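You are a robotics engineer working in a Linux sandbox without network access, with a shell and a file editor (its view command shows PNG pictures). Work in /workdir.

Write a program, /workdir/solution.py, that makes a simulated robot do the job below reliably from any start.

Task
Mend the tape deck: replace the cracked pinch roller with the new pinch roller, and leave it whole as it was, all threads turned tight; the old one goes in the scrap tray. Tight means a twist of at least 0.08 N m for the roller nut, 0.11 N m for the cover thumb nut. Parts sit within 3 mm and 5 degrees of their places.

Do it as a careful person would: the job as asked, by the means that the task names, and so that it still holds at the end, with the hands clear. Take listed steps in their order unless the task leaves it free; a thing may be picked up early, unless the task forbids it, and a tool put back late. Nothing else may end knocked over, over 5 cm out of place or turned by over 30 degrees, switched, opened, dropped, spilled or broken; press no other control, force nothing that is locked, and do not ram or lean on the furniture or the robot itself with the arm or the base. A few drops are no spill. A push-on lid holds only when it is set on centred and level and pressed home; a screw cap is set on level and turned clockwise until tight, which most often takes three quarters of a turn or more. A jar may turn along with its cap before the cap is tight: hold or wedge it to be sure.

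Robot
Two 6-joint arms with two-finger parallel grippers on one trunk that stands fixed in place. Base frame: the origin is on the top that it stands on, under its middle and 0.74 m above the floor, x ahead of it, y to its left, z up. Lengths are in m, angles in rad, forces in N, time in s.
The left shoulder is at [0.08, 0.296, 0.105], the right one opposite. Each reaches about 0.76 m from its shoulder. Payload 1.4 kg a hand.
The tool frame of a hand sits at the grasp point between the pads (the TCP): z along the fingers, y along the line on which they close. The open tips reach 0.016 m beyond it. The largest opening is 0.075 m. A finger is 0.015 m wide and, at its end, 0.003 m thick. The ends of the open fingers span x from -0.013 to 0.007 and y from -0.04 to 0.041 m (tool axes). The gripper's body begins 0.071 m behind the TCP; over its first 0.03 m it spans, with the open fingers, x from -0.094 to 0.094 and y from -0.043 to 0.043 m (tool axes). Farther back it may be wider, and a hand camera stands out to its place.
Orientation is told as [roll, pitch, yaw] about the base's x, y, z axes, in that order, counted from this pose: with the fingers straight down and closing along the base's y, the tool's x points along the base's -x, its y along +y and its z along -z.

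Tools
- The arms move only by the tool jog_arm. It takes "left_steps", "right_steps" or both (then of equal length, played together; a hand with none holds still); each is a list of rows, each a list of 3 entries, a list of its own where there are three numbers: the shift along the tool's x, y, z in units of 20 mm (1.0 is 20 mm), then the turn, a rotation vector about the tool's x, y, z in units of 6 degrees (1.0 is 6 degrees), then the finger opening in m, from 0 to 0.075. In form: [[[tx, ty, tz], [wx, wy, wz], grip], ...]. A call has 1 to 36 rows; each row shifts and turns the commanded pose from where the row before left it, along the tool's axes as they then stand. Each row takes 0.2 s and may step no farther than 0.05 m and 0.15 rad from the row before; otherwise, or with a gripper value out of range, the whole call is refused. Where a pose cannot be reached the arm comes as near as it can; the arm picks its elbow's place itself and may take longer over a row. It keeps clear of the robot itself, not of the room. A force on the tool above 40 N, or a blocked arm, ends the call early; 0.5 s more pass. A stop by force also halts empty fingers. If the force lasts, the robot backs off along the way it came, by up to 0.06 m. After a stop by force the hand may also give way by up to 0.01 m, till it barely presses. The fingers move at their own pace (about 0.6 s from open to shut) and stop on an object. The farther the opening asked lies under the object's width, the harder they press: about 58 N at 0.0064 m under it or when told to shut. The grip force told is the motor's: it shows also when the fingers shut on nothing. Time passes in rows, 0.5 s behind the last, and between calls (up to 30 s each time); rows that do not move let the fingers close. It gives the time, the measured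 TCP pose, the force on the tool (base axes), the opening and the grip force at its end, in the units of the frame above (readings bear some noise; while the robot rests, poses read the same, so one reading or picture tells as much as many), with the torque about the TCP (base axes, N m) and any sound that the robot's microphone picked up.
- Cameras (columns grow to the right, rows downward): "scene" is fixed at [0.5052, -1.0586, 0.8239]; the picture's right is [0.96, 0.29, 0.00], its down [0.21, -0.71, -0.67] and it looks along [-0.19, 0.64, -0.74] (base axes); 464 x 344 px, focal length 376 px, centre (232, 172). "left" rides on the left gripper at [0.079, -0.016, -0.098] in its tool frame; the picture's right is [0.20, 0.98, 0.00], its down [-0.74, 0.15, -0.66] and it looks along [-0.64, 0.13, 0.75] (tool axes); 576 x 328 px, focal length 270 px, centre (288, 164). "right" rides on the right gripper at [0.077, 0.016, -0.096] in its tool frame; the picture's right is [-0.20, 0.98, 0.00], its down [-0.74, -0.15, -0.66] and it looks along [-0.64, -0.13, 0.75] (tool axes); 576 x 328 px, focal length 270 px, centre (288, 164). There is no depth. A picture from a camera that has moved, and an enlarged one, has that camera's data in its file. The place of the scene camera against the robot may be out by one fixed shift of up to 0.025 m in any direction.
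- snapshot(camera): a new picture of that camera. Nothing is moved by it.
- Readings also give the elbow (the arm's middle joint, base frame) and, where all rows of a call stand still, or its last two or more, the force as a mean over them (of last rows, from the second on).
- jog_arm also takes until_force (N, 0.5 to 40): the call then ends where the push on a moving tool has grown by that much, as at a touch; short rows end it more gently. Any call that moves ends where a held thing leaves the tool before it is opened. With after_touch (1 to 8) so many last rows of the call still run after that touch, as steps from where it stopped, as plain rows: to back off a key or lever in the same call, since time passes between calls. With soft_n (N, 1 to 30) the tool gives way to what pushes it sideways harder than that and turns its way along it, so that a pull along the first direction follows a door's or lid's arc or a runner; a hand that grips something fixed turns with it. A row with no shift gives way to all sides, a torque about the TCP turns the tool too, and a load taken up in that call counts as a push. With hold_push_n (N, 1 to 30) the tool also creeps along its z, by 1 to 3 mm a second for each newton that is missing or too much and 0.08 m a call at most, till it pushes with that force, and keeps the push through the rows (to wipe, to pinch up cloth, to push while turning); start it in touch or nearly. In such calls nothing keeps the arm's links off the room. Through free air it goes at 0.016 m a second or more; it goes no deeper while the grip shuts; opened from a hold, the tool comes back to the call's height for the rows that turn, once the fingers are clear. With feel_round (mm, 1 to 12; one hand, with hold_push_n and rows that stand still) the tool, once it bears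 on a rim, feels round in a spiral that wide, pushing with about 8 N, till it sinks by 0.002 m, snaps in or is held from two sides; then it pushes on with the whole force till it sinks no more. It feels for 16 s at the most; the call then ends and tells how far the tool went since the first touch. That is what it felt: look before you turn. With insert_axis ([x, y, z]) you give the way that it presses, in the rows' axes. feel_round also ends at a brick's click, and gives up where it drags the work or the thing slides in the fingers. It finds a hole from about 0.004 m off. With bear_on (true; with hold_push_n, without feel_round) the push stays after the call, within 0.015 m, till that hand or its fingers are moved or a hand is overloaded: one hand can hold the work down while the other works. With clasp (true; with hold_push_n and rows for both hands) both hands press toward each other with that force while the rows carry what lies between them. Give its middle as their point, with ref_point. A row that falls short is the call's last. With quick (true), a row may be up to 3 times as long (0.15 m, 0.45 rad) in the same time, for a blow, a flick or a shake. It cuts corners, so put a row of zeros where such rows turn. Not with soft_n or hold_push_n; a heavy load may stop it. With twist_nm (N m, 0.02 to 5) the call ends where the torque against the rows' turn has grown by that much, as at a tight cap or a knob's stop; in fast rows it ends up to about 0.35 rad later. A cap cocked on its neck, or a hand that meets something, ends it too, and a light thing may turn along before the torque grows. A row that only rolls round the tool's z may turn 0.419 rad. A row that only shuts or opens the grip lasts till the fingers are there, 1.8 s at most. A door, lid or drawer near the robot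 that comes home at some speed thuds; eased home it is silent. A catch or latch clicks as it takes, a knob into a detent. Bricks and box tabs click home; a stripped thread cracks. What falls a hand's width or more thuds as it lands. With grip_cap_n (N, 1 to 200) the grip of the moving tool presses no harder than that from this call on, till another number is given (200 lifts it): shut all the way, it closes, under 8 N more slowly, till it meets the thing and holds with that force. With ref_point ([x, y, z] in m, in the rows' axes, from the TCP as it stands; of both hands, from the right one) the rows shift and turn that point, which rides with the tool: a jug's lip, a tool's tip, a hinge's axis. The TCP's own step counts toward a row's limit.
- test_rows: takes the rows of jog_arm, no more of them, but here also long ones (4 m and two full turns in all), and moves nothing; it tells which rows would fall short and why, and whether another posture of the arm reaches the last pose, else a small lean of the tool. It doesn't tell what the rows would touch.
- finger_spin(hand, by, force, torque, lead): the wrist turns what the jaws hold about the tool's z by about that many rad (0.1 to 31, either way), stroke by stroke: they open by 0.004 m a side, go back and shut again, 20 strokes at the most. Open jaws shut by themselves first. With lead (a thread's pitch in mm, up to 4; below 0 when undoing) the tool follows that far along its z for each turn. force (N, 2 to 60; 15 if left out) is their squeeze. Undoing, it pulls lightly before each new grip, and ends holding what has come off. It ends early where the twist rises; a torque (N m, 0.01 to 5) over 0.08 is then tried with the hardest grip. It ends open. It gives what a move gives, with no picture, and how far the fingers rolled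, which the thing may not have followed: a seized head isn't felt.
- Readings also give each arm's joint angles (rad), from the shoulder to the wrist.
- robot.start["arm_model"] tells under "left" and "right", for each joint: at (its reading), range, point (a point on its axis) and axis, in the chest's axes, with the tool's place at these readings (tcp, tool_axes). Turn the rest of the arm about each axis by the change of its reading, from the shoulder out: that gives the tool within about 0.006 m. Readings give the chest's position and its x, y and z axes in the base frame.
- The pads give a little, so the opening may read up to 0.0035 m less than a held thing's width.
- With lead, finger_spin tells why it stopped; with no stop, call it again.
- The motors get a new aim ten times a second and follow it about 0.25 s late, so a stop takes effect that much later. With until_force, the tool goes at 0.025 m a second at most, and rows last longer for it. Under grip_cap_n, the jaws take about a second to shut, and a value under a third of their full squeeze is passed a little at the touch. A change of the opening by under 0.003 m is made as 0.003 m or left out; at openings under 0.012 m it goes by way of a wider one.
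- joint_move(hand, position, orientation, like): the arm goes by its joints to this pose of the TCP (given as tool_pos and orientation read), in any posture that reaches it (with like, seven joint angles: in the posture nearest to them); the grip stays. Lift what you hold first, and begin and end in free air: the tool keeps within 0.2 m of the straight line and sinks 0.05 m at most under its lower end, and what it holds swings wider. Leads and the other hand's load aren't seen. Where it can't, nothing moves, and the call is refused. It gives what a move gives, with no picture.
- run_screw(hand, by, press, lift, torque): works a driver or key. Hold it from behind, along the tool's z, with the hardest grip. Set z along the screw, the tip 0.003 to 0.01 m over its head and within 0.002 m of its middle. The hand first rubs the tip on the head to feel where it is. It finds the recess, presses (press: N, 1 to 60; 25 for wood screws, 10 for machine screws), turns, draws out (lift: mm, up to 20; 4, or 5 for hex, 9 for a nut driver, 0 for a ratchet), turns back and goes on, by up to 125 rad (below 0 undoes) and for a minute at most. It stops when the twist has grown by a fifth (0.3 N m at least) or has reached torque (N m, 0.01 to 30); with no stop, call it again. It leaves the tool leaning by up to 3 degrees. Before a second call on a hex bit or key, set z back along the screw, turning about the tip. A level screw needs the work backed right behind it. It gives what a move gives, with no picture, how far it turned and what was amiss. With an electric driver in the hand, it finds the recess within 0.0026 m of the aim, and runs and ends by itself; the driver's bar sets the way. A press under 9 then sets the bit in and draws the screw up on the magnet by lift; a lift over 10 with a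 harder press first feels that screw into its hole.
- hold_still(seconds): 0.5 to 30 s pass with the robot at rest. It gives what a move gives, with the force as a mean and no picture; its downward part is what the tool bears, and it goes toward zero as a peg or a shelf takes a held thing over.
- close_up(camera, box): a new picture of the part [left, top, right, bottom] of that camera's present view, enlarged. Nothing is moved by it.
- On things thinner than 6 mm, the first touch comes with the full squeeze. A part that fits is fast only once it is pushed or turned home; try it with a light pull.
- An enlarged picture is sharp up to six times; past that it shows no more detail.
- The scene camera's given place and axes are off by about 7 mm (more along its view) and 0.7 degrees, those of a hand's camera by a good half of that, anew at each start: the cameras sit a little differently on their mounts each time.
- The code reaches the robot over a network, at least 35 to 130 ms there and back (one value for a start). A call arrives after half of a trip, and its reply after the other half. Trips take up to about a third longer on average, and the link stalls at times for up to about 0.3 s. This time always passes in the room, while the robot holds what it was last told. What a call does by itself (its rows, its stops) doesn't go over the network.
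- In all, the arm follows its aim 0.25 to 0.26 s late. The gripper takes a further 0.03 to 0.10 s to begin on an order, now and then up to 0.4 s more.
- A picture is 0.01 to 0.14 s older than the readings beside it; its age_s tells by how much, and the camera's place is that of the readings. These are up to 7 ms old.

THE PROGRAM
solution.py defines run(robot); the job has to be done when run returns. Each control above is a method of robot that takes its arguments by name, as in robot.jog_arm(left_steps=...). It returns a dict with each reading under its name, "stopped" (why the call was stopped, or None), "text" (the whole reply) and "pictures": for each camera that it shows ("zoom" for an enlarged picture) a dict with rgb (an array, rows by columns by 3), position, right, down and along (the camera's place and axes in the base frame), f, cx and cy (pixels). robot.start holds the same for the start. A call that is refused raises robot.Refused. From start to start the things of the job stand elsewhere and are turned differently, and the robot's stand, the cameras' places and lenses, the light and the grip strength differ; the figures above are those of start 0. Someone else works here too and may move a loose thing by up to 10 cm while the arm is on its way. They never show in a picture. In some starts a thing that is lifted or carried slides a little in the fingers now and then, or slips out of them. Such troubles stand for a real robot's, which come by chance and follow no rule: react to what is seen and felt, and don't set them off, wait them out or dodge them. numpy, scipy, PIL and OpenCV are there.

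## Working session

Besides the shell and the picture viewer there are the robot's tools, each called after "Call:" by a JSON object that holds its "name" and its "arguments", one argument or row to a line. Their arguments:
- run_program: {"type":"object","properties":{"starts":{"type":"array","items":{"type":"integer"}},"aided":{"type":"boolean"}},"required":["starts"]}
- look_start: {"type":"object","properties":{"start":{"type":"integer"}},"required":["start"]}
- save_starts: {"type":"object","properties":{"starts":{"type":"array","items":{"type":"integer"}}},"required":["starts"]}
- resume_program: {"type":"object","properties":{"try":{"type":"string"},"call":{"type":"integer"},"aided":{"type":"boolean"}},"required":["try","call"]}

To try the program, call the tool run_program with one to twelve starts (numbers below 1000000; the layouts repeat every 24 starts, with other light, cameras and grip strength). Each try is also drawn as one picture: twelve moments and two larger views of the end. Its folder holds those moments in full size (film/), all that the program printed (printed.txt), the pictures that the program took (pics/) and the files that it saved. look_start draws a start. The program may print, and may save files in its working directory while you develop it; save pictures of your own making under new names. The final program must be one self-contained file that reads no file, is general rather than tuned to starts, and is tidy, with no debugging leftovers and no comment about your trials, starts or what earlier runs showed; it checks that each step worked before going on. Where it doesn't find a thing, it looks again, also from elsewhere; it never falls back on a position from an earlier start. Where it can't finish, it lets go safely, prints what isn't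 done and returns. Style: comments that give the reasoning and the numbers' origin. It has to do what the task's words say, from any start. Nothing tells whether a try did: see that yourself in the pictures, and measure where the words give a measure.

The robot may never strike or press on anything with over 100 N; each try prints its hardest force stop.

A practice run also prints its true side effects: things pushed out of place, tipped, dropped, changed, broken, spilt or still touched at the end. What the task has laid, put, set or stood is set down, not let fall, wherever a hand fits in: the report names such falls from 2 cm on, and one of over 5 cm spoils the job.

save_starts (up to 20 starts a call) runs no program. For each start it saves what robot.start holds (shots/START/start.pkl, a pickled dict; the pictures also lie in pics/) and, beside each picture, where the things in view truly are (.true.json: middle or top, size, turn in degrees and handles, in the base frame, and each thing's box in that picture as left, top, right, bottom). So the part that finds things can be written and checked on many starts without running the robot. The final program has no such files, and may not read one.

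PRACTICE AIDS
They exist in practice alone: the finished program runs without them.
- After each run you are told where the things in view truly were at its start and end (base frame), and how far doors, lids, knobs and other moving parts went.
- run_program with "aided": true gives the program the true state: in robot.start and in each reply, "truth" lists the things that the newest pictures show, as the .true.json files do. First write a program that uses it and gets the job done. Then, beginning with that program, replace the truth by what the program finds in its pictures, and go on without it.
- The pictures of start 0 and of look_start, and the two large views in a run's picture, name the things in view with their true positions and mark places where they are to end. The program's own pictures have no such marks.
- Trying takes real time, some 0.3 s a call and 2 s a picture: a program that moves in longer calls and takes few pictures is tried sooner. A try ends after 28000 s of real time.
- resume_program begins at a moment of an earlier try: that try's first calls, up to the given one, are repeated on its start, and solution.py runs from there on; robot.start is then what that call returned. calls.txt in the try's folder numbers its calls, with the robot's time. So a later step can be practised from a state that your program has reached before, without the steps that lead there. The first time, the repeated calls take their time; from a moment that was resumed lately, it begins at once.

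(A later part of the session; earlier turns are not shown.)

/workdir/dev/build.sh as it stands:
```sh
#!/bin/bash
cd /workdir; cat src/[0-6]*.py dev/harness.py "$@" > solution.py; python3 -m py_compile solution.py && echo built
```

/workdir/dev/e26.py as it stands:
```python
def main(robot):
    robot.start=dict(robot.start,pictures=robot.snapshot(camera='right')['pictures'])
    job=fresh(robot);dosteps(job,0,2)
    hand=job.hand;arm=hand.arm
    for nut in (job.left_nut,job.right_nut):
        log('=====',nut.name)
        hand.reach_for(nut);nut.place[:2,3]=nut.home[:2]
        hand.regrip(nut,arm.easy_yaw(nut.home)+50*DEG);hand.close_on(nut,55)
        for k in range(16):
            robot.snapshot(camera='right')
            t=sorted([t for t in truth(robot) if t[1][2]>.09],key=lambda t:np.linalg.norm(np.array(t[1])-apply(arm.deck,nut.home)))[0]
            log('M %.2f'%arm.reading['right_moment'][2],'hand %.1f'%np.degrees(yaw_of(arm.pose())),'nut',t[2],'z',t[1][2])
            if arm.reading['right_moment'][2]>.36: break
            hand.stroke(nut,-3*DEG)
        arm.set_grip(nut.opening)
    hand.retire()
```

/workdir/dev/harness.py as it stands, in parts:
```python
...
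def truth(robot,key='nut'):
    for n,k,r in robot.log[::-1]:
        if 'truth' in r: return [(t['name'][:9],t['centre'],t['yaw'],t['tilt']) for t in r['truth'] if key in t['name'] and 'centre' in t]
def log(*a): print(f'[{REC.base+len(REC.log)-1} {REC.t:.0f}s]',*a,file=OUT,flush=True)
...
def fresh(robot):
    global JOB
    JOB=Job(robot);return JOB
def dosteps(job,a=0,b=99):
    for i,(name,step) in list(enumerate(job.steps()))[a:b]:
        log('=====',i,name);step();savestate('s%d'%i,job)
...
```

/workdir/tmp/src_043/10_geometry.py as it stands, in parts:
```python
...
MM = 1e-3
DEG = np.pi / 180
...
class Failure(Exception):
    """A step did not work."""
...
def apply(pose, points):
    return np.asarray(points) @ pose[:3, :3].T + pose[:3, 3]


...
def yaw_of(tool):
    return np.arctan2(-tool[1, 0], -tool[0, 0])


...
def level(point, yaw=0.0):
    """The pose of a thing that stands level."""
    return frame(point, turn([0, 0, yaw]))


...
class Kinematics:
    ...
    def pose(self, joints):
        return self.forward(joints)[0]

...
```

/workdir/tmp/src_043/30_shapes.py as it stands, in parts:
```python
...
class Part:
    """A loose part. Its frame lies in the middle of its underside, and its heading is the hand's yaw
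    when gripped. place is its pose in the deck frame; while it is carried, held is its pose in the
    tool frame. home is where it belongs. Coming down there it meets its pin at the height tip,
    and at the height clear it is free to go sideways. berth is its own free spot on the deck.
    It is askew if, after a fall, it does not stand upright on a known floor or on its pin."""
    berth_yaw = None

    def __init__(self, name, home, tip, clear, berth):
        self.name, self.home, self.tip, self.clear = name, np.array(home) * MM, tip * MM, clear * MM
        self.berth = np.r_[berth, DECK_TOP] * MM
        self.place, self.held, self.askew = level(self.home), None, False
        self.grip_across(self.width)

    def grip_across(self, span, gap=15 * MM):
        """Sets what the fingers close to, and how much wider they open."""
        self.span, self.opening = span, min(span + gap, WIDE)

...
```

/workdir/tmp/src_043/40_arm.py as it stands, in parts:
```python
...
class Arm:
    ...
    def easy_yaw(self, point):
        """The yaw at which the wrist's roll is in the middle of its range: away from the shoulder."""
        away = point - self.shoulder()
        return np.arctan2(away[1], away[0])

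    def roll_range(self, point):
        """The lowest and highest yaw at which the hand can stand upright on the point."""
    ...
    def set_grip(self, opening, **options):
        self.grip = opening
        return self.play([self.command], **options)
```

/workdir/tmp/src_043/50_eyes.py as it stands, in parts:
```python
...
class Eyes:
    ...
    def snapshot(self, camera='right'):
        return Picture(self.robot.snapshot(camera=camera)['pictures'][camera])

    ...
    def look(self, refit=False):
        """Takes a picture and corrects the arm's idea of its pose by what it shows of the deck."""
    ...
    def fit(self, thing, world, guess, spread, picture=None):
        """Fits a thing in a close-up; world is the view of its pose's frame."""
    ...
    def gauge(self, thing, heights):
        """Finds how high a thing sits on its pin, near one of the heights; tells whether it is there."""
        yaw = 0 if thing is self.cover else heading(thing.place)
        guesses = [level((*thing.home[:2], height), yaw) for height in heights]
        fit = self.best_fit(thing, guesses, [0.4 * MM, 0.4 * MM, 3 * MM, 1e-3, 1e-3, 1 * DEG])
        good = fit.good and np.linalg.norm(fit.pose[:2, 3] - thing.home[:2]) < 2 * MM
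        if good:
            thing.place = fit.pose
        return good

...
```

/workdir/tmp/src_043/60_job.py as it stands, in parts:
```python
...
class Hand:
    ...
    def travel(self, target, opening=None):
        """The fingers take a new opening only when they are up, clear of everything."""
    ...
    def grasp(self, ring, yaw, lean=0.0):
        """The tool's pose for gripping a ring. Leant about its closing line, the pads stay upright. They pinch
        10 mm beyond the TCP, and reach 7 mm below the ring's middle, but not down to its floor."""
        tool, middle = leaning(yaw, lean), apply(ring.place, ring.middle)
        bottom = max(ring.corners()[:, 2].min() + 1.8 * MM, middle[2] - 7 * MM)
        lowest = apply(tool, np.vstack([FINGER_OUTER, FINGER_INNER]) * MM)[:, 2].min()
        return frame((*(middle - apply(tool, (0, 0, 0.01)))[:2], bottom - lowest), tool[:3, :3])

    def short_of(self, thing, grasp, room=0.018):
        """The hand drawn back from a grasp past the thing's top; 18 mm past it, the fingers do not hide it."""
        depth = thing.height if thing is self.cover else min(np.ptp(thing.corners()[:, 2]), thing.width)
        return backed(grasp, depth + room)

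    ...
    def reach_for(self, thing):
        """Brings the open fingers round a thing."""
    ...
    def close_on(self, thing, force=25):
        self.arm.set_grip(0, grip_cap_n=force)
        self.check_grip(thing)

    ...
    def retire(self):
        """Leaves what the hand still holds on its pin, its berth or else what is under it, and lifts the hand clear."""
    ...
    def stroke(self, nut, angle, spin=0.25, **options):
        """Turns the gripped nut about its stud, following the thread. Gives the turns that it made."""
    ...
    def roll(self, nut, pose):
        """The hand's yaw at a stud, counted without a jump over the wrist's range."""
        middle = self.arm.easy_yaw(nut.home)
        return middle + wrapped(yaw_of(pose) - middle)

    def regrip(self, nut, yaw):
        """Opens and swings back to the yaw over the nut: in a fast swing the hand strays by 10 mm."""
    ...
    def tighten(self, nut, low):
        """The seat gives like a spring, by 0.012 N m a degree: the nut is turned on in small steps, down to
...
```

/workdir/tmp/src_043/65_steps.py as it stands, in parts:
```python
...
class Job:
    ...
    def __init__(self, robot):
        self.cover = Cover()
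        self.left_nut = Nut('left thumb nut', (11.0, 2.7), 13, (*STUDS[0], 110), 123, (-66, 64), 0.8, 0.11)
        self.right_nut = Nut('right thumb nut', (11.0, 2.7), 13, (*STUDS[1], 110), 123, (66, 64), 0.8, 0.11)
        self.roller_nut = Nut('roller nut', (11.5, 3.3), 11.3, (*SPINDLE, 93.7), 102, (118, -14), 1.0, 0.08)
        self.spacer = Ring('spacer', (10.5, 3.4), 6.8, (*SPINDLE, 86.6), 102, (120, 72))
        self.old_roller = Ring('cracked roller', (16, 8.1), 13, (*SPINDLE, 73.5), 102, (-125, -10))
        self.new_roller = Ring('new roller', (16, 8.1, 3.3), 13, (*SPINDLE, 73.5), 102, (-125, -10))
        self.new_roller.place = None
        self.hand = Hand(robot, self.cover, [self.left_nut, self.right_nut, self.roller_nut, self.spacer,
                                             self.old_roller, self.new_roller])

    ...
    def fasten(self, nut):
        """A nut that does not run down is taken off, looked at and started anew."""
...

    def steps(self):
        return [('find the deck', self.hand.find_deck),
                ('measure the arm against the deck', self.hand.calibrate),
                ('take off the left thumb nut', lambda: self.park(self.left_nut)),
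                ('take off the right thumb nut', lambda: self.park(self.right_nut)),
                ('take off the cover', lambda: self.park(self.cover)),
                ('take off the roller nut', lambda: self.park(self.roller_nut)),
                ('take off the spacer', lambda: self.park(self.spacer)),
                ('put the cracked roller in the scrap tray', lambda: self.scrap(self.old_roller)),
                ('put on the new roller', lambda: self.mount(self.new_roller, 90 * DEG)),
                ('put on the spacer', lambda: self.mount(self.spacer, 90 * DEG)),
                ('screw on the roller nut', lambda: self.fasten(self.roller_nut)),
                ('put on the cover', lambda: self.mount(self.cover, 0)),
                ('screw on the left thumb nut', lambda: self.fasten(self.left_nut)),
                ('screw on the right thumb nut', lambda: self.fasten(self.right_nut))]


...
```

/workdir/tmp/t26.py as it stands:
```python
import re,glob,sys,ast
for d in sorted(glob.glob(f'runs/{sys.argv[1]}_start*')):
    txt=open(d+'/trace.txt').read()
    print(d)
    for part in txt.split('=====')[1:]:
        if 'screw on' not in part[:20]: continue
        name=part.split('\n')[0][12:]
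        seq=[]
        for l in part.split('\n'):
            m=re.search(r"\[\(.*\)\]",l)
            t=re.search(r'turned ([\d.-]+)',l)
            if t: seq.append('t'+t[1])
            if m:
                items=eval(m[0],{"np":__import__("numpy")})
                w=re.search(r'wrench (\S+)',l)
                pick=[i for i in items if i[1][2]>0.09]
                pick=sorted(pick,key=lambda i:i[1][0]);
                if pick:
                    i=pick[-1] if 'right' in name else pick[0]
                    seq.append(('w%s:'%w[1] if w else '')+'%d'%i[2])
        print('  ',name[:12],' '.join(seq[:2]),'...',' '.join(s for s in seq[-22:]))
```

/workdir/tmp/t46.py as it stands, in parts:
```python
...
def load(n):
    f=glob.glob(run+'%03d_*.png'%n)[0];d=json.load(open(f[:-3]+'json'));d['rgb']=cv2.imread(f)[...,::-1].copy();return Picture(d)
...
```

```bash
cd /workdir; sed -n '/def screw_on/,$p' src/60_job.py | cut -c1-200; for s in 331 307 308; do echo == $s; awk '{n[NR]=$1;t[NR]=$2;k[NR]=$4} END{for(i=NR-235;i<=NR;i++) printf "%s%s ", (k[i]=="jog_arm"? sprintf("%.1f",t[i]-t[i-1]) : (k[i]=="snapshot"? "\n" n[i] ":S" : substr(k[i],1,1))), ""}' runs/043_start$s/calls.txt; echo; done
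```

```text
    def screw_on(self, nut):
        """Runs a nut that rests on its stud down, with a light press and a grip that slips before a
        thread takes harm, and tightens it. Tells whether it did, or else jammed or spun on top."""
        arm = self.arm
        low, high = arm.roll_range(self.grasp(nut, 0)[:3, 3])
        turns, stops = 0.0, 0
        self.regrip(nut, high)
        while turns < nut.TURNS + 3 and stops < 5:
            twist = 0.12 + 0.05 * min(stops, 2)
            self.close_on(nut, 160 * twist)         # the pads slip at 0.009 N m for each newton
            turned = -self.stroke(nut, low - high, 0.15 if turns < 1 or stops else 0.25, press=2.5, twist_nm=twist)
            stopped = arm.reading['stopped'] is not None
            turns, stops = turns + turned, stops + stopped
            nut.place = level((*nut.home[:2], max(nut.place[2, 3] - nut.pitch * turned, nut.home[2])))
            show(arm, 'turned %.2f' % turns, self.grasp(nut, yaw_of(arm.pose())))  # DEV
            self.regrip(nut, high)
            self.eyes.look()
            seen = self.eyes.gauge(nut, [nut.place[2, 3]])
            nut.place[:2, 3] = nut.home[:2]
            log(truth(self.robot, nut.name[-9:]))  # DEV
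            # The camera tells the height to 1.5 mm only: it is the twist that proves the seat.
            due = stopped and (turns > nut.TURNS - 0.3 or stops > 2) or turns > nut.TURNS + 1.2
            if due and nut.place[2, 3] < nut.home[2] + 2.5 * MM:
                if self.tighten(nut, low):
                    return True
                self.regrip(nut, high)
            elif seen and turns > 4 and nut.place[2, 3] > nut.rest - 1 * MM:
                break
        return False

    def tighten(self, nut, low):
        """The seat gives like a spring, by 0.012 N m a degree: the nut is turned on in small steps, down to
        the yaw low, till two readings pass its twist by nearly twice the 0.07 N m that they may err by."""
        arm, twists, enough = self.arm, [0], nut.twist + 0.13
        self.regrip(nut, arm.easy_yaw(nut.home) + 50 * DEG)
        self.close_on(nut, 45)
        while min(twists[-2:]) < enough and self.roll(nut, arm.pose()) > low + 15 * DEG and len(twists) < 30:
            self.stroke(nut, -6 * DEG)
            twists.append(arm.reading['right_moment'][2])
            show(arm, 'wrench %.2f' % twists[-1], None, truth(self.robot, nut.name[-9:]))  # DEV
        arm.set_grip(nut.opening)
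        return min(twists[-2:]) >= enough
== 331

568:S c 2.0 1.6 1.1 
573:S c 1.4 
576:S c 2.0 1.5 1.0 
581:S c 0.9 3.6 1.9 8.4 1.0 5.0 
589:S c 2.0 8.1 0.9 5.0 
595:S c 1.8 5.2 0.9 5.2 
601:S c 1.9 5.6 0.9 5.0 
607:S c 1.8 5.7 1.0 5.0 
613:S c 1.8 5.2 1.0 5.0 
619:S c 1.8 5.2 1.0 5.0 
625:S c 1.8 5.2 1.0 5.0 
631:S c 2.0 4.7 1.0 2.8 4.2 0.9 
639:S c 0.8 3.4 0.9 1.2 1.6 1.6 1.6 1.6 1.5 1.6 1.6 1.6 1.0 t t t 1.4 2.2 1.8 
660:S c 1.9 
663:S 1.0 1.4 
666:S c 2.0 1.6 1.2 
671:S c 1.3 
674:S c 1.0 1.0 1.0 0.9 1.0 1.0 
682:S c 2.0 1.6 0.9 
687:S c 0.9 3.6 1.1 1.8 7.7 0.8 4.8 
696:S c 1.9 7.7 0.9 4.9 
702:S c 1.8 5.5 1.0 4.8 
708:S c 2.2 5.0 1.0 4.9 
714:S c 1.8 5.0 1.0 4.8 1.0 
721:S c 1.8 6.0 0.9 4.8 1.0 
728:S c 2.4 7.0 1.0 4.7 
734:S c 1.8 5.0 1.0 4.8 
740:S c 1.8 4.5 1.0 2.8 4.6 1.0 
748:S c 0.8 3.4 0.9 1.2 1.6 1.6 1.5 1.6 1.6 1.5 1.6 1.6 1.6 1.5 1.6 1.6 1.6 1.5 1.7 1.6 1.5 1.6 1.6 1.6 1.5 1.6 1.6 1.6 1.5 1.6 1.6 1.6 1.5 1.0 0.8 4.4 1.0 1.5 1.5 1.1 2.7 2.8 
792:S c 0.8 3.4 1.0 1.3 1.6 1.6 1.6 1.5 1.0 1.6 
== 307
1.6 1.6 1.6 1.6 1.0 1.7 2.2 1.2 
503:S 4.2 
505:S 1.1 1.5 
508:S 2.2 3.6 
511:S 4.3 
513:S 1.0 1.0 1.0 1.0 1.0 
519:S 2.0 2.2 1.0 
523:S t t t 2.0 2.3 2.0 
530:S c 2.1 
533:S 1.0 1.0 1.4 
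537:S c 2.0 1.7 1.2 
542:S c 1.4 
545:S c 1.0 1.0 
549:S c 2.1 1.5 1.0 
554:S c 0.9 3.7 1.8 8.0 1.0 5.1 
562:S c 2.0 8.4 1.0 5.0 1.0 
569:S c 2.0 5.1 1.0 5.0 1.0 
576:S c 1.8 5.3 0.9 5.1 1.1 
583:S c 2.1 5.9 1.0 5.0 1.0 
590:S c 2.2 5.2 1.0 5.1 1.0 
597:S c 2.2 5.3 1.0 5.0 1.0 
604:S c 2.0 5.2 1.0 5.0 1.0 
611:S c 1.9 3.7 1.0 2.8 4.0 1.0 1.0 
620:S c 0.8 3.3 1.0 1.2 1.6 1.6 1.6 1.0 t t t 1.4 2.1 1.8 
636:S c 2.1 
639:S 1.0 1.4 
642:S c 2.0 1.6 1.2 
647:S c 1.4 
650:S c 1.0 0.9 1.0 
655:S c 2.0 1.6 1.0 
660:S c 0.9 3.6 1.0 1.8 8.0 1.0 4.9 
669:S c 1.8 8.8 1.0 4.8 
675:S c 1.8 5.6 1.0 4.8 
681:S c 2.2 5.0 1.0 4.8 
687:S c 1.8 5.4 1.0 4.8 
693:S c 2.0 5.9 1.2 4.8 
699:S c 1.8 5.5 1.0 4.9 
705:S c 1.8 5.1 1.0 4.8 
711:S c 1.9 4.4 0.9 3.0 4.6 1.0 
719:S c 0.8 3.4 1.2 1.6 1.5 1.6 1.6 1.6 1.2 1.6 
== 308

507:S 1.0 1.0 1.0 1.6 
512:S 2.3 3.6 
515:S 4.6 
517:S 1.1 
519:S 2.0 2.2 1.0 
523:S t t t 2.0 2.5 1.8 
530:S c 2.0 
533:S 1.6 
535:S c 2.1 1.6 1.2 
540:S c 1.4 
543:S c 1.1 1.0 1.0 1.0 
549:S c 2.0 1.6 1.0 
554:S c 1.0 3.6 1.8 7.5 1.0 5.1 
562:S c 1.8 8.3 1.2 5.0 1.0 
569:S c 2.1 5.0 1.0 5.1 
575:S c 1.8 5.1 1.0 5.0 
581:S c 1.8 5.0 1.0 5.0 1.0 
588:S c 1.8 5.5 1.0 5.1 
594:S c 1.8 5.1 1.0 5.0 
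600:S c 1.8 5.0 1.0 5.0 1.0 
607:S c 1.8 3.1 1.0 2.8 3.8 1.0 
615:S c 0.8 3.4 1.1 1.2 1.6 1.7 1.6 1.6 1.0 t t t 1.4 2.2 1.9 
632:S c 2.0 
635:S 1.6 
637:S c 2.0 1.6 1.2 
642:S c 1.4 
645:S c 1.1 1.0 1.0 1.0 1.0 
652:S c 1.0 1.0 1.2 
657:S c 2.3 1.6 1.2 
662:S c 0.9 3.7 1.8 8.4 1.0 4.9 
670:S c 1.8 8.5 1.0 4.9 
676:S c 1.9 5.5 1.0 4.9 
682:S c 1.8 5.9 1.0 4.9 1.0 
689:S c 1.8 5.6 0.9 4.9 1.0 
696:S c 1.8 5.1 1.0 4.8 
702:S c 1.8 6.3 1.0 4.8 1.0 
709:S c 1.8 7.6 1.0 4.8 
715:S c 1.8 4.7 1.4 2.8 4.4 1.0 
723:S c 0.8 3.4 1.0 1.2 1.6 1.6 1.7 1.6 1.6 1.6 1.6 1.6 1.6 1.8 1.6 1.7 1.0 1.6 
```

```bash
cd /workdir && python3 tmp/t26.py 039 | cut -c1-260
```

```text
runs/039_start240
    the roller  t0.69 -94 ... -94 t1.38 18 t2.07 131 t2.77 -113 t3.46 -2 t4.15 107 t4.84 -145 t5.53 -35 t6.01 156 w0.09:155 w0.03:156 w0.00:156 w0.29:155 w0.39:155
    the left th t0.71 -53 ... t3.54 4 t4.25 113 t4.96 -140 t5.67 -31 t6.07 -167 w0.12:-170 w0.20:-174 w0.18:-176 w0.18:-176 w0.18:-177 w0.22:-177 w0.09:-177 w0.03:-177 w0.15:-177 w0.19:-178 w0.30:-179 w0.31:179
    the right t t0.68 -68 ... 50 t2.03 169 t2.70 -73 t3.38 43 t4.05 161 t4.73 -78 t5.40 36 t6.08 174 t6.09 171 w0.11:167 w0.19:163 w0.20:160 w0.25:157 w0.30:154
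runs/039_start241
    the roller  t0.68 -40 ... t0.68 -40 t1.37 74 t2.05 -174 t2.73 -61 t3.41 53 t4.10 168 t4.78 -76 t5.46 39 t6.03 -157 w0.04:-157 w0.25:-157 w0.36:-157
    the left th t0.70 -50 ... t0.70 -50 t1.40 57 t2.10 164 t2.80 -89 t3.50 17 t4.20 124 t4.90 -130 t5.60 -22 t6.01 -169 w0.14:-172 w0.19:-175 w0.24:-178 w0.31:179
    the right t t0.67 -53 ... 69 t2.00 -171 t2.67 -52 t3.34 73 t4.00 -168 t4.67 -46 t5.34 75 t6.01 -166 t6.09 180 w0.14:176 w0.25:172 w0.17:169 w0.29:166 w0.27:165
runs/039_start242
    the roller  t0.68 -40 ... t0.68 -40 t1.37 72 t2.05 -176 t2.73 -63 t3.42 51 t4.10 165 t4.79 -76 t5.47 36 t6.01 -155 w0.25:-155 w0.44:-155
    the left th t0.72 -130 ... t0.72 -130 t1.43 -29 t2.15 75 t2.87 -177 t3.58 -70 t4.30 37 t5.01 144 t5.73 -111 t6.14 120 w0.13:116 w0.22:112 w0.30:109 w0.28:106
    the right t t0.69 -49 ... t2.05 179 t2.73 -70 t3.42 46 t4.10 161 t4.79 -82 t5.47 33 t6.05 -173 w0.17:-177 w0.18:179 w0.14:178 w0.09:177 w0.03:177 w0.10:177 w0.24:176 w0.32:173
runs/039_start243
    the roller  t0.69 -24 ... t1.38 87 t2.08 -160 t2.77 -48 t3.46 68 t4.15 178 t4.84 -73 t5.53 36 t6.02 -135 w0.21:-136 w0.08:-135 w0.01:-135 w0.06:-135 w0.28:-136 w0.37:-136
    the left th t0.71 -52 ... -101 t3.54 5 t4.25 113 t4.96 -143 t5.67 -32 t6.06 -165 w0.16:-168 w0.21:-171 w0.23:-172 w0.18:-173 w0.12:-173 w0.01:-173 w0.00:-173 w0.14:-173 w0.19:-175 w0.27:-176 w0.29:-178
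    the right t t0.68 -22 ... t3.38 86 t4.06 -152 t4.73 -37 t5.41 80 t6.08 -145 w0.16:-149 w0.20:-153 w0.20:-157 w0.24:-160 w0.23:-160 w0.18:-161 w0.17:-161 w0.08:-161 w0.03:-161 w0.06:-161 w0.28:-162 w0.30:-164
runs/039_start244
    the roller  t0.68 -24 ... t1.37 91 t2.05 -153 t2.74 -35 t3.42 75 t4.10 -172 t4.79 -59 t5.47 56 t6.04 -136 w0.16:-137 w0.09:-137 w0.01:-137 w0.06:-137 w0.22:-137 w0.35:-137
    the left th t0.71 -58 ... t3.54 7 t4.25 115 t4.96 -138 t5.67 -30 t6.09 -169 w0.18:-173 w0.17:-176 w0.19:-180 w0.20:179 w0.22:178 w0.09:178 w0.09:178 w0.02:178 w-0.01:178 w0.21:178 w0.29:177 w0.36:175
    the right t t0.68 -59 ... -67 t3.38 50 t4.06 171 t4.73 -73 t5.41 42 t6.08 -179 w0.10:177 w0.15:172 w0.16:169 w0.15:168 w0.10:168 w0.07:168 w0.00:168 w0.07:168 w0.22:167 w0.25:164 w0.32:162
runs/039_start245
    the roller  t0.68 -35 ... t0.68 -35 t1.37 76 t2.05 -172 t2.74 -58 t3.42 57 t4.10 180 t4.79 -69 t5.47 44 t6.09 -154 w0.09:-156 w0.19:-159 w0.32:-159 w0.39:-159
    the left th t0.70 -52 ... t0.70 -52 t1.40 54 t2.10 162 t2.80 -92 t3.50 14 t4.20 121 t4.90 -133 t5.61 -25 t6.01 -168 w0.21:-172 w0.18:-175 w0.26:-178 w0.24:-179
    the right t t0.68 117 ... t3.42 -141 t4.10 -28 t4.78 86 t5.47 -157 t6.04 0 w0.20:-4 w0.19:-7 w0.22:-11 w0.22:-12 w0.16:-12 w0.11:-13 w0.06:-13 w0.00:-13 w0.02:-13 w0.23:-13 w0.27:-15 w0.27:-17
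runs/039_start246
    the roller  t0.68 16 ... t1.37 132 t2.05 -107 t2.74 3 t3.42 111 t4.10 -137 t4.79 -23 t5.47 92 t6.04 -99 w0.20:-99 w0.17:-99 w0.02:-99 w0.00:-99 w0.23:-99 w0.45:-99
    the left th t0.70 -52 ... t0.70 -52 t1.40 55 t2.10 160 t2.80 -96 t3.50 11 t4.20 118 t4.90 -134 t5.61 -26 t6.01 -170 w0.16:-173 w0.25:-177 w0.32:180
    the right t t0.67 -39 ... -166 t2.70 -40 t3.38 74 t4.05 -170 t4.73 -51 t5.41 69 t6.08 -169 t6.14 -170 w0.08:-173 w0.05:-173 w-0.05:-173 w0.07:-173 w0.19:-176 w0.25:-179 w0.28:178
runs/039_start247
    the roller  t0.68 -72 ... t0.68 -72 t1.37 37 t2.05 149 t2.74 -98 t3.42 16 t4.11 132 t4.79 -111 t5.48 2 t6.09 175 w0.39:175 w0.35:175
    the left th t0.72 -64 ... t0.72 -64 t1.44 39 t2.15 146 t2.87 -104 t3.59 4 t4.30 112 t5.02 -142 t5.74 -34 t6.15 -172 w0.16:-175 w0.23:-179 w0.26:178 w0.25:177
    the right t t0.68 -64 ... t0.68 -64 t1.37 51 t2.05 172 t2.73 -75 t3.42 35 t4.10 148 t4.79 -99 t5.47 16 t6.06 171 w0.20:168 w0.20:164 w0.30:161 w0.30:159
runs/039_start248
    the roller  t0.68 -32 ... t0.68 -32 t1.37 81 t2.05 -165 t2.73 -51 t3.42 70 t4.10 -178 t4.79 -66 t5.47 47 t6.06 -143 w0.35:-144 w0.31:-144
    the left th t0.71 -54 ... -54 t1.42 50 t2.13 153 t2.83 -101 t3.54 6 t4.25 114 t4.96 -138 t5.66 -29 t6.07 -167 w0.13:-171 w0.28:-175 w0.23:-178 w0.27:179 w0.24:178
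    the right t t0.68 -46 ... t2.05 -177 t2.73 -62 t3.42 52 t4.10 169 t4.79 -76 t5.47 36 t6.06 -168 w0.08:-169 w-0.05:-169 w0.09:-169 w0.11:-173 w0.13:-176 w0.19:-179 w0.24:178 w0.24:176
runs/039_start249
    the roller  t0.69 -25 ... t1.38 87 t2.08 -161 t2.77 -45 t3.46 66 t4.15 176 t4.85 -75 t5.54 33 t6.03 -137 w0.11:-137 w0.12:-137 w0.02:-137 w0.06:-137 w0.22:-137 w0.36:-137
    the left th t0.71 -54 ... t3.55 5 t4.26 112 t4.96 -140 t5.67 -32 t6.07 -167 w0.19:-171 w0.21:-174 w0.19:-178 w0.16:-178 w0.17:-178 w0.11:-179 w0.06:-179 w-0.04:-179 w0.17:-179 w0.23:-179 w0.26:180 w0.28:179
    the right t t0.68 15 ... 10 t3.38 129 t4.05 -113 t4.73 2 t5.41 119 t6.07 -109 w0.14:-113 w0.20:-116 w0.27:-120 w0.16:-120 w0.13:-121 w0.14:-121 w0.02:-121 w0.02:-121 w0.17:-121 w0.27:-123 w0.33:-125
runs/039_start250
    the roller  t0.68 -95 ... 21 t2.05 140 t2.73 -106 t3.42 7 t4.10 121 t4.79 -124 t5.47 -5 t6.06 151 w0.26:151 w0.19:151 w0.10:151 w-0.06:151 w0.14:151 w0.36:151 w0.41:151
    the left th t0.70 -50 ... 22 t4.20 130 t4.90 -122 t5.60 -13 t6.09 -169 w0.18:-172 w0.18:-176 w0.28:-179 w0.19:179 w0.19:178 w0.22:178 w0.14:177 w0.15:177 w0.06:177 w-0.04:177 w0.20:177 w0.28:176 w0.30:175
    the right t t0.67 -69 ... t2.03 166 t2.70 -75 t3.38 40 t4.05 157 t4.73 -86 t5.40 33 t6.08 171 t6.11 169 w0.08:167 w0.17:163 w0.19:160 w0.22:158 w0.33:156 w0.30:153
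runs/039_start251
    the roller  t0.69 -75 ... t0.69 -75 t1.39 34 t2.08 143 t2.77 -108 t3.46 0 t4.15 109 t4.85 -141 t5.54 -32 t6.00 172 w0.43:172 w0.46:172
    the left th t0.71 -129 ... t0.71 -129 t1.42 -28 t2.13 78 t2.84 -176 t3.55 -69 t4.26 40 t4.97 147 t5.68 -103 t6.08 121 w0.18:117 w0.20:114 w0.28:111 w0.30:108
    the right t t0.68 -43 ... t2.05 -177 t2.73 -62 t3.41 53 t4.10 174 t4.78 -74 t5.46 40 t6.07 -177 w0.21:-177 w0.12:-178 w0.03:-178 w-0.01:-178 w0.13:-178 w0.23:180 w0.32:177 w0.29:175
```

```bash
cd /workdir && sed -n '631,660p;740,803p' runs/043_start331/calls.txt | awk '{printf "%s:%s:%s ", $1,$2,substr($4,1,4)}'; echo; python3 - <<'E'
import pickle
L=pickle.load(open('runs/045_start331/log.pkl','rb'))
for n,k,r in L[:3]:
    print(n,[x for x in r.keys()])
for t in L[1][2]['truth']:
    if 'cover' in t['name']: print(t)
print(L[0][2]['text'][:1500])
for n,k,r in L[30:66]:
    if n=='jog_arm': print(r['right_moment'],r['right_ft_force'],r['right_width'],r['right_grip_force'],r.get('sound'),r['right_joint angles'][-1])
E
```

```text
631:1058.1:snap 632:1058.2:clos 633:1060.2:jog_ 634:1064.9:jog_ 635:1065.9:jog_ 636:1068.7:jog_ 637:1072.9:jog_ 638:1073.8:jog_ 639:1073.9:snap 640:1074.0:clos 641:1074.8:jog_ 642:1078.2:jog_ 643:1079.1:jog_ 644:1080.3:jog_ 645:1081.9:jog_ 646:1083.5:jog_ 647:1085.1:jog_ 648:1086.7:jog_ 649:1088.2:jog_ 650:1089.8:jog_ 651:1091.4:jog_ 652:1093.0:jog_ 653:1094.0:jog_ 654:1094.1:test 655:1094.2:test 656:1094.2:test 657:1095.6:jog_ 658:1097.8:jog_ 659:1099.6:jog_ 660:1099.6:snap 740:1240.9:snap 741:1241.0:clos 742:1242.8:jog_ 743:1247.3:jog_ 744:1248.3:jog_ 745:1251.1:jog_ 746:1255.7:jog_ 747:1256.7:jog_ 748:1256.7:snap 749:1256.8:clos 750:1257.6:jog_ 751:1261.0:jog_ 752:1261.9:jog_ 753:1263.1:jog_ 754:1264.7:jog_ 755:1266.3:jog_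 756:1267.8:jog_ 757:1269.4:jog_ 758:1271.0:jog_ 759:1272.5:jog_ 760:1274.1:jog_ 761:1275.7:jog_ 762:1277.3:jog_ 763:1278.8:jog_ 764:1280.4:jog_ 765:1282.0:jog_ 766:1283.6:jog_ 767:1285.1:jog_ 768:1286.8:jog_ 769:1288.4:jog_ 770:1289.9:jog_ 771:1291.5:jog_ 772:1293.1:jog_ 773:1294.7:jog_ 774:1296.2:jog_ 775:1297.8:jog_ 776:1299.4:jog_ 777:1301.0:jog_ 778:1302.5:jog_ 779:1304.1:jog_ 780:1305.7:jog_ 781:1307.3:jog_ 782:1308.8:jog_ 783:1309.8:jog_ 784:1310.6:jog_ 785:1315.0:jog_ 786:1316.0:jog_ 787:1317.5:jog_ 788:1319.0:jog_ 789:1320.1:jog_ 790:1322.8:jog_ 791:1325.6:jog_ 792:1325.7:snap 793:1325.8:clos 794:1326.6:jog_ 795:1330.0:jog_ 796:1331.0:jog_ 797:1332.3:jog_ 798:1333.9:jog_ 799:1335.5:jog_ 800:1337.1:jog_ 801:1338.6:jog_ 802:1339.6:jog_ 803:1341.2:jog_ 
start ['stopped', 'text', 'time', 'left_tool_pos', 'left_orientation', 'left_ft_force', 'left_moment', 'left_width', 'left_grip_force', 'left_joint angles', 'left_elbow', 'right_tool_pos', 'right_orientation', 'right_ft_force', 'right_moment', 'right_width', 'right_grip_force', 'right_joint angles', 'right_elbow', "right joints allow a turn about the tool's z of", 'chest position', 'chest axes', 'truth', 'pictures', 'arm_model']
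snapshot ['stopped', 'text', 'taken', 'truth', 'pictures', 'state']
jog_arm ['stopped', 'text', 'time', 'left_tool_pos', 'left_orientation', 'left_ft_force', 'left_moment', 'left_width', 'left_grip_force', 'left_joint angles', 'left_elbow', 'right_tool_pos', 'right_orientation', 'right_ft_force', 'right_moment', 'right_width', 'right_grip_force', 'right_joint angles', 'right_elbow', "right joints allow a turn about the tool's z of", 'chest position', 'chest axes', 'truth', 'pictures', 'state']
{'name': 'head cover', 'centre': [0.298, -0.38, 0.089], 'size': [0.172, 0.056, 0.041], 'yaw': -45.0, 'tilt': 0, 'foot_top_z': [0.069, 0.11]}
{'name': 'cover thumb nut', 'centre': [0.249, -0.331, 0.116], 'size': [0.023, 0.022, 0.013], 'yaw': 86.0, 'tilt': 0, 'foot_top_z': [0.11, 0.123]}
{'name': 'cover thumb nut', 'centre': [0.348, -0.43, 0.116], 'size': [0.023, 0.022, 0.013], 'yaw': 158.0, 'tilt': 0, 'foot_top_z': [0.11, 0.123]}
time: 1341.2
left_tool_pos: [0.2992, 0.2421, 0.1347]
left_orientation: [-0.01, 0.004, -0.011]
left_ft_force: [0.0, 0.3, -0.2]
left_moment: [-0.01, -0.02, 0.03]
left_width: 0.075
left_grip_force: 0.1
left_joint angles: [0.197, 0.066, 0.0, 1.719, 1.358, 1.56, 0.187]
left_elbow: [0.0972, 0.2932, 0.368]
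right_tool_pos: [0.3492, -0.4356, 0.1924]
right_orientation: [-0.093, -0.146, 0.117]
right_ft_force: [0.5, -1.4, 0.7]
right_moment: [0.05, -0.03, 0.01]
right_width: 0.0372
right_grip_force: 0.0
right_joint angles: [-0.368, 0.206, 0.0, 1.314, 1.447, 1.585, -0.48]
right_elbow: [0.1291, -0.3269, 0.363]
right joints allow a turn about the tool's z of: [2.618, -1.571]
chest position: [-0.0, 0.0001, 0.1049]
chest axes: [[1.0, 0.0, 0.0], [0.0, 1.0, 0.0], [0.0, 0.0, 1.0]]
[-0.01, 0.01, -0.01] [0.0, 0.4, -1.0] 0.037 0.1 None 0.016
[-0.04, -0.02, -0.02] [-0.6, -0.4, 1.0] 0.037 0.1 None -0.696
[-0.17, -0.11, 0.04] [-0.1, 0.3, 0.4] 0.0216 52.0 None -0.696
[0.04, -0.07, 0.1] [-0.5, -1.0, -1.1] 0.0216 51.7 None -0.67
[0.16, -0.02, 0.07] [0.4, -1.1, -0.4] 0.0216 51.5 None -0.639
[0.27, 0.12, 0.09] [0.9, -1.2, -0.6] 0.0216 52.4 None -0.611
[0.13, 0.11, 0.05] [0.9, -0.3, -0.6] 0.0216 52.2 None -0.585
[0.2, 0.12, 0.11] [-0.2, -0.6, 0.7] 0.0216 52.3 None -0.559
[0.22, 0.12, 0.1] [2.0, -0.9, 0.7] 0.0216 51.6 None -0.538
[0.04, 0.02, 0.16] [-0.2, 0.4, 0.0] 0.0216 51.6 None -0.515
[0.1, 0.16, 0.1] [0.9, -1.9, 0.6] 0.0216 52.0 None -0.494
[0.0, 0.12, 0.06] [-0.5, 0.3, -0.3] 0.0216 51.8 None -0.471
[0.12, 0.16, 0.13] [0.8, -0.6, 1.6] 0.0216 52.2 None -0.449
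[0.07, 0.14, 0.11] [0.3, 0.3, 0.5] 0.0216 52.0 None -0.428
[0.13, 0.17, 0.12] [0.5, 0.1, 1.6] 0.0216 51.2 None -0.408
[0.09, 0.16, 0.15] [-0.2, -0.2, 1.1] 0.0216 52.2 None -0.391
[0.12, 0.15, 0.14] [1.2, 0.5, 0.6] 0.0216 51.9 None -0.374
[0.11, 0.16, 0.15] [0.7, 0.8, 1.4] 0.0216 52.6 None -0.356
[-0.01, 0.19, 0.13] [0.4, 1.2, 1.4] 0.0216 51.7 None -0.337
[0.04, 0.02, 0.05] [0.5, -0.8, 2.3] 0.0365 0.1 None -0.333
```

```bash
cd /workdir && cat > dev/e27.py <<'E'
def nutline(robot,arm,nut):
    robot.snapshot(camera='right')
    t=sorted([t for t in truth(robot) if t[1][2]>.09],key=lambda t:np.linalg.norm(np.array(t[1])-apply(arm.deck,nut.home)))[0]
    return 'M %.2f hand %.1f nut %s z %s w %.1f'%(arm.reading['right_moment'][2],np.degrees(yaw_of(arm.pose())),t[2],t[1][2],arm.opening*1e3)
def twist_test(job,nut,steps=16,force=55):
    hand=job.hand;arm=hand.arm;robot=hand.robot
    log('===== TEST',nut.name)
    hand.reach_for(nut);nut.place[:2,3]=nut.home[:2]
    hand.regrip(nut,arm.easy_yaw(nut.home)+50*DEG);hand.close_on(nut,force)
    for k in range(steps):
        log('TT',nutline(robot,arm,nut))
        if arm.reading['right_moment'][2]>.36: break
        hand.stroke(nut,-3*DEG)
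    arm.set_grip(nut.opening)
def main(robot):
    log('TT start',robot.start['right_moment'],robot.start['right_width'])
    robot.start=dict(robot.start,pictures=robot.snapshot(camera='right')['pictures'])
    log('TT',truth(robot,'cover'))
    job=fresh(robot);job.right_nut.place=level(job.right_nut.berth);dosteps(job,0,2)
    twist_test(job,job.left_nut)
    job.hand.retire()
E
dev/build.sh dev/e27.py
```

```text
built
```

Call:
{"name": "resume_program", "arguments": {
  "try": "043_start331",
  "call": 653,
  "aided": true
}}

```text
start 331: the program ran to its end; ended at 1153 s after 62 calls; force stops 0; side effects: none; picture: runs/046_start331/film.png
truly, at the start (base frame, m): new pinch roller middle [0.139, -0.214, 0.007], turned 49.0 degrees; head cover middle [0.298, -0.38, 0.09], turned -45.0 degrees; cover thumb nut middle [0.249, -0.331, 0.116], turned -45.0 degrees; cover thumb nut middle [0.348, -0.43, 0.117], turned 15.0 degrees; deck scrap top [0.525, -0.553, 0.004], turned -6.0 degrees; tape deck middle [0.361, -0.318, 0.062], turned -45.0 degrees; scrap tray middle [0.525, -0.553, 0.013], turned -6.0 degrees; leaflet middle [0.501, -0.07, 0.133], turned -43.0 degrees
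truly, at the end (base frame, m): head cover middle [0.298, -0.38, 0.09], turned -45.0 degrees; cover thumb nut middle [0.249, -0.331, 0.116], turned 81.0 degrees; cover thumb nut middle [0.389, -0.382, 0.075], turned -79.0 degrees; cracked pinch roller middle [0.519, -0.54, 0.011], turned -9.0 degrees; deck scrap top [0.525, -0.553, 0.004], turned -6.0 degrees; tape deck middle [0.361, -0.318, 0.062], turned -45.0 degrees; leaflet middle [0.501, -0.07, 0.133], turned -43.0 degrees; scrap tray middle [0.525, -0.553, 0.013], turned -6.0 degrees
```

```bash
cd /workdir && cp tmp/final_043.py solution.py; grep -h "TT\|Error" runs/046_start331/trace.txt | cut -c1-220
```

```text
[0 0s] TT start [0.0, -0.04, 0.01] 0.0372
[1 0s] TT [('head cove', [0.298, -0.38, 0.09], -45.0, 0), ('cover thu', [0.249, -0.331, 0.116], 85.0, 0), ('cover thu', [0.389, -0.382, 0.075], -79.0, 0)]
[32 1127s] TT M 0.04 hand 84.5 nut 85.0 z 0.116 w 21.4
[34 1129s] TT M 0.28 hand 83.6 nut 85.0 z 0.116 w 21.4
[36 1131s] TT M 0.29 hand 83.2 nut 85.0 z 0.116 w 21.4
[38 1132s] TT M 0.31 hand 82.5 nut 84.0 z 0.116 w 21.6
[40 1134s] TT M 0.35 hand 82.0 nut 84.0 z 0.116 w 21.6
[42 1136s] TT M 0.27 hand 81.5 nut 84.0 z 0.116 w 21.6
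[44 1137s] TT M 0.29 hand 81.0 nut 83.0 z 0.116 w 21.6
[46 1139s] TT M 0.24 hand 80.4 nut 83.0 z 0.116 w 21.6
[48 1140s] TT M 0.29 hand 79.9 nut 83.0 z 0.116 w 21.6
[50 1142s] TT M 0.28 hand 79.5 nut 82.0 z 0.116 w 21.6
[52 1144s] TT M 0.30 hand 79.1 nut 82.0 z 0.116 w 21.6
[54 1145s] TT M 0.21 hand 78.5 nut 82.0 z 0.116 w 21.6
[56 1147s] TT M 0.34 hand 78.0 nut 81.0 z 0.116 w 21.6
[58 1149s] TT M 0.27 hand 77.5 nut 81.0 z 0.116 w 21.6
[60 1150s] TT M 0.38 hand 77.0 nut 81.0 z 0.116 w 21.6
```

```bash
cd /workdir
python3 - <<'E'
import glob,re
rows=[]
for d in sorted(glob.glob('runs/03[5-9]_start*')+glob.glob('runs/026_start*')):
    try: txt=open(d+'/trace.txt').read()
    except: continue
    for part in txt.split('=====')[1:]:
        if 'put on the new roller' in part[:40]:
            f=re.findall(r'fit new roller (\S+) (\d+)/(\d+) (\[[^\]]*\])',part)
            if f: rows.append((f[-1][0],f[-1][1],d[5:],f[-1][3],min(x[0] for x in f)))
for r in sorted(rows)[:14]: print(r)
print(len(rows),'median',sorted(rows)[len(rows)//2])
E
python3 - <<'E'
import cv2,numpy as np
ims=[cv2.imread(f'/workdir/runs/043_start331/pics/{n}_zoom.png') for n in (410,415)]
ims=[np.clip(im*2.2,0,255).astype(np.uint8) for im in ims]
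cv2.imwrite('/workdir/tmp/a.png',np.hstack(ims))
E
```

```text
('0.21', '41', '037_start100', '[13.6 -9.7 90.1]', '0.03')
('0.29', '56', '037_start217', '[24.  -7.2 89.4]', '0.10')
('0.29', '58', '036_start217', '[ 23.1 -11.   90.7]', '0.12')
('0.47', '68', '039_start250', '[20.  -4.  74.5]', '0.12')
('0.51', '74', '037_start106', '[19.3 -3.9 74. ]', '0.51')
('0.51', '74', '037_start111', '[19.6 -3.8 74.1]', '0.50')
('0.52', '76', '026_start33', '[19.4 -3.8 74. ]', '0.52')
('0.52', '76', '036_start111', '[20.1 -4.1 74.2]', '0.50')
('0.53', '77', '037_start226', '[19.4 -4.2 73.5]', '0.42')
('0.54', '78', '026_start61', '[19.3 -4.1 73.6]', '0.54')
('0.54', '78', '039_start247', '[19.3 -3.8 73.4]', '0.10')
('0.54', '79', '036_start224', '[19.3 -4.2 73.6]', '0.54')
('0.55', '80', '026_start47', '[19.9 -3.8 74.3]', '0.55')
('0.56', '81', '039_start242', '[20.  -3.8 74.1]', '0.56')
39 median ('0.61', '89', '036_start222', '[20.3 -4.1 73.5]', '0.28')
```

View /workdir/tmp/a.png

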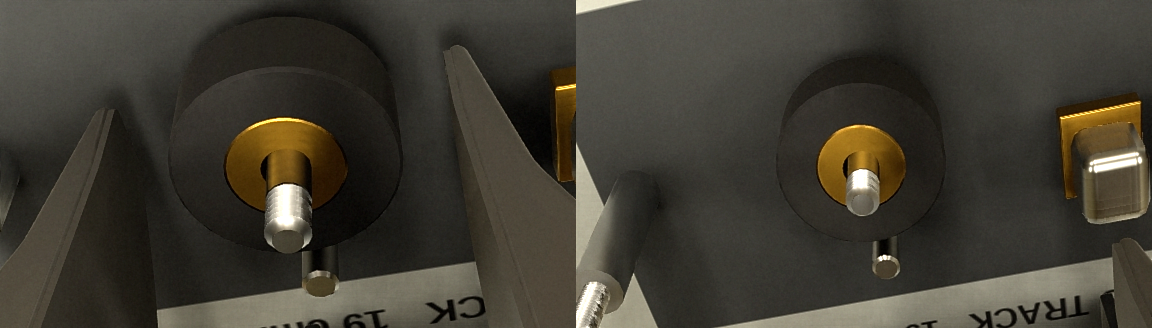

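```bash
cd /workdir && python3 - <<'E'
import glob,re,numpy as np
lo=[]
for d in sorted(glob.glob('runs/0[23][0-9]_start*')):
    try: txt=open(d+'/trace.txt').read()
    except: continue
    for m in re.finditer(r'\[(\d+) \d+s\]   fit new roller (\S+) (\d+)/145 \[([^\]]*)\] d \[[^\]]*\] \[([^\]]*)\] *\n',txt):
        p=np.array(m[4].split(),float)
        if np.hypot(p[0]-19.8,p[1]+3.9)<2.5 and p[2]>60 and float(m[2])<.47: lo.append((float(m[2]),d[5:],m[1],p.tolist()))
for x in sorted(lo)[::-1][:25]: print(x)
print(len(lo))
E
```

```text
(0.46, '027_start86', '319', [20.1, -4.1, 73.7])
(0.46, '025_start26', '351', [19.2, -4.1, 73.8])
(0.45, '036_start217', '370', [19.4, -4.2, 73.6])
(0.43, '037_start217', '333', [20.1, -4.2, 73.7])
(0.41, '037_start100', '335', [20.1, -4.0, 74.4])
(0.21, '039_start250', '311', [20.0, -3.9, 81.8])
(0.21, '036_start223', '413', [20.4, -3.9, 80.7])
(0.2, '029_start5', '921', [20.1, -3.9, 82.1])
(0.2, '029_start4', '697', [20.2, -3.8, 81.8])
(0.19, '039_start247', '311', [20.1, -3.9, 81.9])
(0.19, '037_start100', '339', [19.8, -4.2, 77.6])
(0.19, '029_start9', '702', [20.0, -3.7, 81.8])
(0.19, '029_start8', '561', [19.5, -4.1, 88.6])
(0.19, '029_start6', '973', [19.8, -3.9, 81.9])
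(0.19, '029_start6', '830', [20.0, -3.9, 81.9])
(0.19, '029_start4', '635', [20.1, -3.8, 81.8])
(0.19, '029_start10', '591', [20.0, -3.9, 81.9])
(0.19, '025_start26', '355', [20.0, -3.9, 82.0])
(0.18, '037_start217', '337', [20.1, -3.9, 81.9])
(0.18, '036_start217', '374', [20.1, -3.9, 81.9])
(0.18, '029_start8', '561', [20.0, -3.7, 83.9])
(0.18, '029_start8', '526', [20.0, -3.8, 83.9])
(0.18, '029_start5', '862', [20.0, -3.9, 81.8])
(0.17, '039_start251', '320', [20.0, -3.9, 100.3])
(0.17, '039_start251', '320', [20.0, -3.9, 81.0])
99
```

```bash
cd /workdir && python3 - <<'E'
def sub(p,a,b):
    s=open(p).read();assert s.count(a)==1,(p,a,s.count(a));open(p,'w').write(s.replace(a,b))
sub('src/50_eyes.py','''        good = fit.good and np.linalg.norm(fit.pose[:2, 3] - thing.home[:2]) < 2 * MM
''','''        # On the dark plate a black roller may show by its bush alone, with 0.4 of its edges; a bare pin gives 0.2.
        good = (fit.good or thing.black and fit.share > 0.32) and np.linalg.norm((fit.pose[:3, 3] - thing.home)[:2]) < 2 * MM
''')
sub('src/50_eyes.py','''        good = (fit.good or thing.black and fit.share > 0.32) and np.linalg.norm((fit.pose[:3, 3] - thing.home)[:2]) < 2 * MM
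''','''        shows = fit.good or thing.black and fit.share > 0.32
        good = shows and np.linalg.norm(fit.pose[:2, 3] - thing.home[:2]) < 2 * MM
''')
sub('src/30_shapes.py','''    berth_yaw = None

''','''    berth_yaw = None
    black = False

''')
sub('src/65_steps.py','''        self.new_roller.place = None
''','''        self.new_roller.place, self.new_roller.black = None, True
''')
sub('src/60_job.py','''                if self.tighten(nut, low):
''','''                if self.tighten(nut, 29):
''')
sub('src/60_job.py','''    def tighten(self, nut, low):
        """The seat gives like a spring, by 0.012 N m a degree: the nut is turned on in small steps, down to
        the yaw low, till two readings pass its twist by nearly twice the 0.07 N m that they may err by."""
        arm, twists, enough = self.arm, [0], nut.twist + 0.13
        self.regrip(nut, arm.easy_yaw(nut.home) + 50 * DEG)
        self.close_on(nut, 45)
        while min(twists[-2:]) < enough and self.roll(nut, arm.pose()) > low + 15 * DEG and len(twists) < 30:
''','''    def tighten(self, nut, steps):
        """The seat gives like a spring, by 0.012 N m a degree: the nut is turned on in small steps, so many
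        at most, till two readings pass its twist by nearly twice the 0.07 N m that they may err by."""
        arm, twists, enough = self.arm, [0], nut.twist + 0.13
        low, _ = arm.roll_range(self.grasp(nut, 0)[:3, 3])
        self.regrip(nut, arm.easy_yaw(nut.home) + 50 * DEG)
        self.close_on(nut, 45)
        while min(twists[-2:]) < enough and self.roll(nut, arm.pose()) > low + 15 * DEG and len(twists) <= steps:
''')
s=open('src/60_job.py').read().rstrip('\n')+'\n'
s+='''
    def retighten(self, nut):
        """Goes back to a seated nut; tells whether it soon proves tight. Of the steps allowed for that,
        up to seven go to the pads' riding over a ridge of the knurl."""
        with suppress(Lost):
            self.travel(self.short_of(nut, self.grasp(nut, self.arm.easy_yaw(nut.home) + 50 * DEG)), nut.opening)
            self.eyes.look(refit=True)
            return self.tighten(nut, 13)
        return False

'''
open('src/60_job.py','w').write(s)
sub('src/65_steps.py','''    def steps(self):
''','''    def cross_tighten(self):
        """Drawing one end of the cover down eases the nut at its other end. So the two are
        tightened in turn till both prove tight, one after the other."""
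        proofs = 0
        for nut in (self.left_nut, self.right_nut) * 5:
            proofs = proofs + 1 if self.hand.retighten(nut) else 0
            if proofs == 2:
                return
        raise Failure('the thumb nuts do not stay tight')

    def steps(self):
''')
sub('src/65_steps.py','''lambda: self.fasten(self.right_nut))]''','''lambda: self.fasten(self.right_nut)),
                ('tighten the thumb nuts in turn', self.cross_tighten)]''')
E
tail -c 600 tmp/src_043/60_job.py | cat -A | tail -4; head -3 src/65_steps.py
cat > dev/e28.py <<'E'
def nutline(robot,arm,nut):
    robot.snapshot(camera='right')
    t=sorted([t for t in truth(robot) if t[1][2]>.09],key=lambda t:np.linalg.norm(np.array(t[1])-apply(arm.deck,nut.home)))[0]
    return '%.2f %.1f %s'%(arm.reading['right_moment'][2],np.degrees(yaw_of(arm.pose())),t[2])
def twist_test(job,nut,steps=16,force=55):
    hand=job.hand;arm=hand.arm;robot=hand.robot
    log('===== TEST',nut.name)
    yaw=arm.easy_yaw(nut.home)+50*DEG
    hand.travel(hand.short_of(nut,hand.grasp(nut,yaw)),nut.opening);hand.eyes.look()
    hand.regrip(nut,yaw);hand.close_on(nut,force)
    for k in range(steps):
        log('TT',nutline(robot,arm,nut))
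        if arm.reading['right_moment'][2]>.33: break
        hand.stroke(nut,-2.5*DEG)
    arm.set_grip(nut.opening)
def main(robot):
    job=fresh(robot)
    try:
        dosteps(job,0,11)
        twist_test(job,job.roller_nut)
        dosteps(job,11,99)
        twist_test(job,job.left_nut);twist_test(job,job.right_nut)
    finally: job.hand.retire()
E
dev/final.sh; python3 tmp/lint.py; grep -n "wrench" -B3 -A1 src/60_job.py | cut -c1-160; dev/build.sh dev/e28.py
```

```text
            twists.append(arm.reading['right_moment'][2])$
            show(arm, 'wrench %.2f' % twists[-1], None, truth(self.robot, nut.name[-9:]))  # DEV$
        arm.set_grip(nut.opening)$
        return min(twists[-2:]) >= enough$


# ---------------------------------------------------------------- the job
final built
never read: ['run']
undefined: []
unused in lying ['propped']
long: [] lines 1864
['        colour = cv2.GaussianBlur(np.log(self.colour + 20), (0, 0), 0.8)', "        print('The pinch roller is replaced, and all three nuts are tight.')", "        print(f'Stopped: {trouble}. Not done:', '; '.join(name for name, _ in steps))"]
653-        while min(twists[-2:]) < enough and self.roll(nut, arm.pose()) > low + 15 * DEG and len(twists) <= steps:
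654-            self.stroke(nut, -6 * DEG)
655-            twists.append(arm.reading['right_moment'][2])
656:            show(arm, 'wrench %.2f' % twists[-1], None, truth(self.robot, nut.name[-9:]))  # DEV
657-        arm.set_grip(nut.opening)
built
```

```bash
cd /workdir && python3 - <<'E'
s=open('src/60_job.py').read().rstrip('\n')+'\n';open('src/60_job.py','w').write(s)
E
dev/build.sh dev/e28.py
```

```text
built
```

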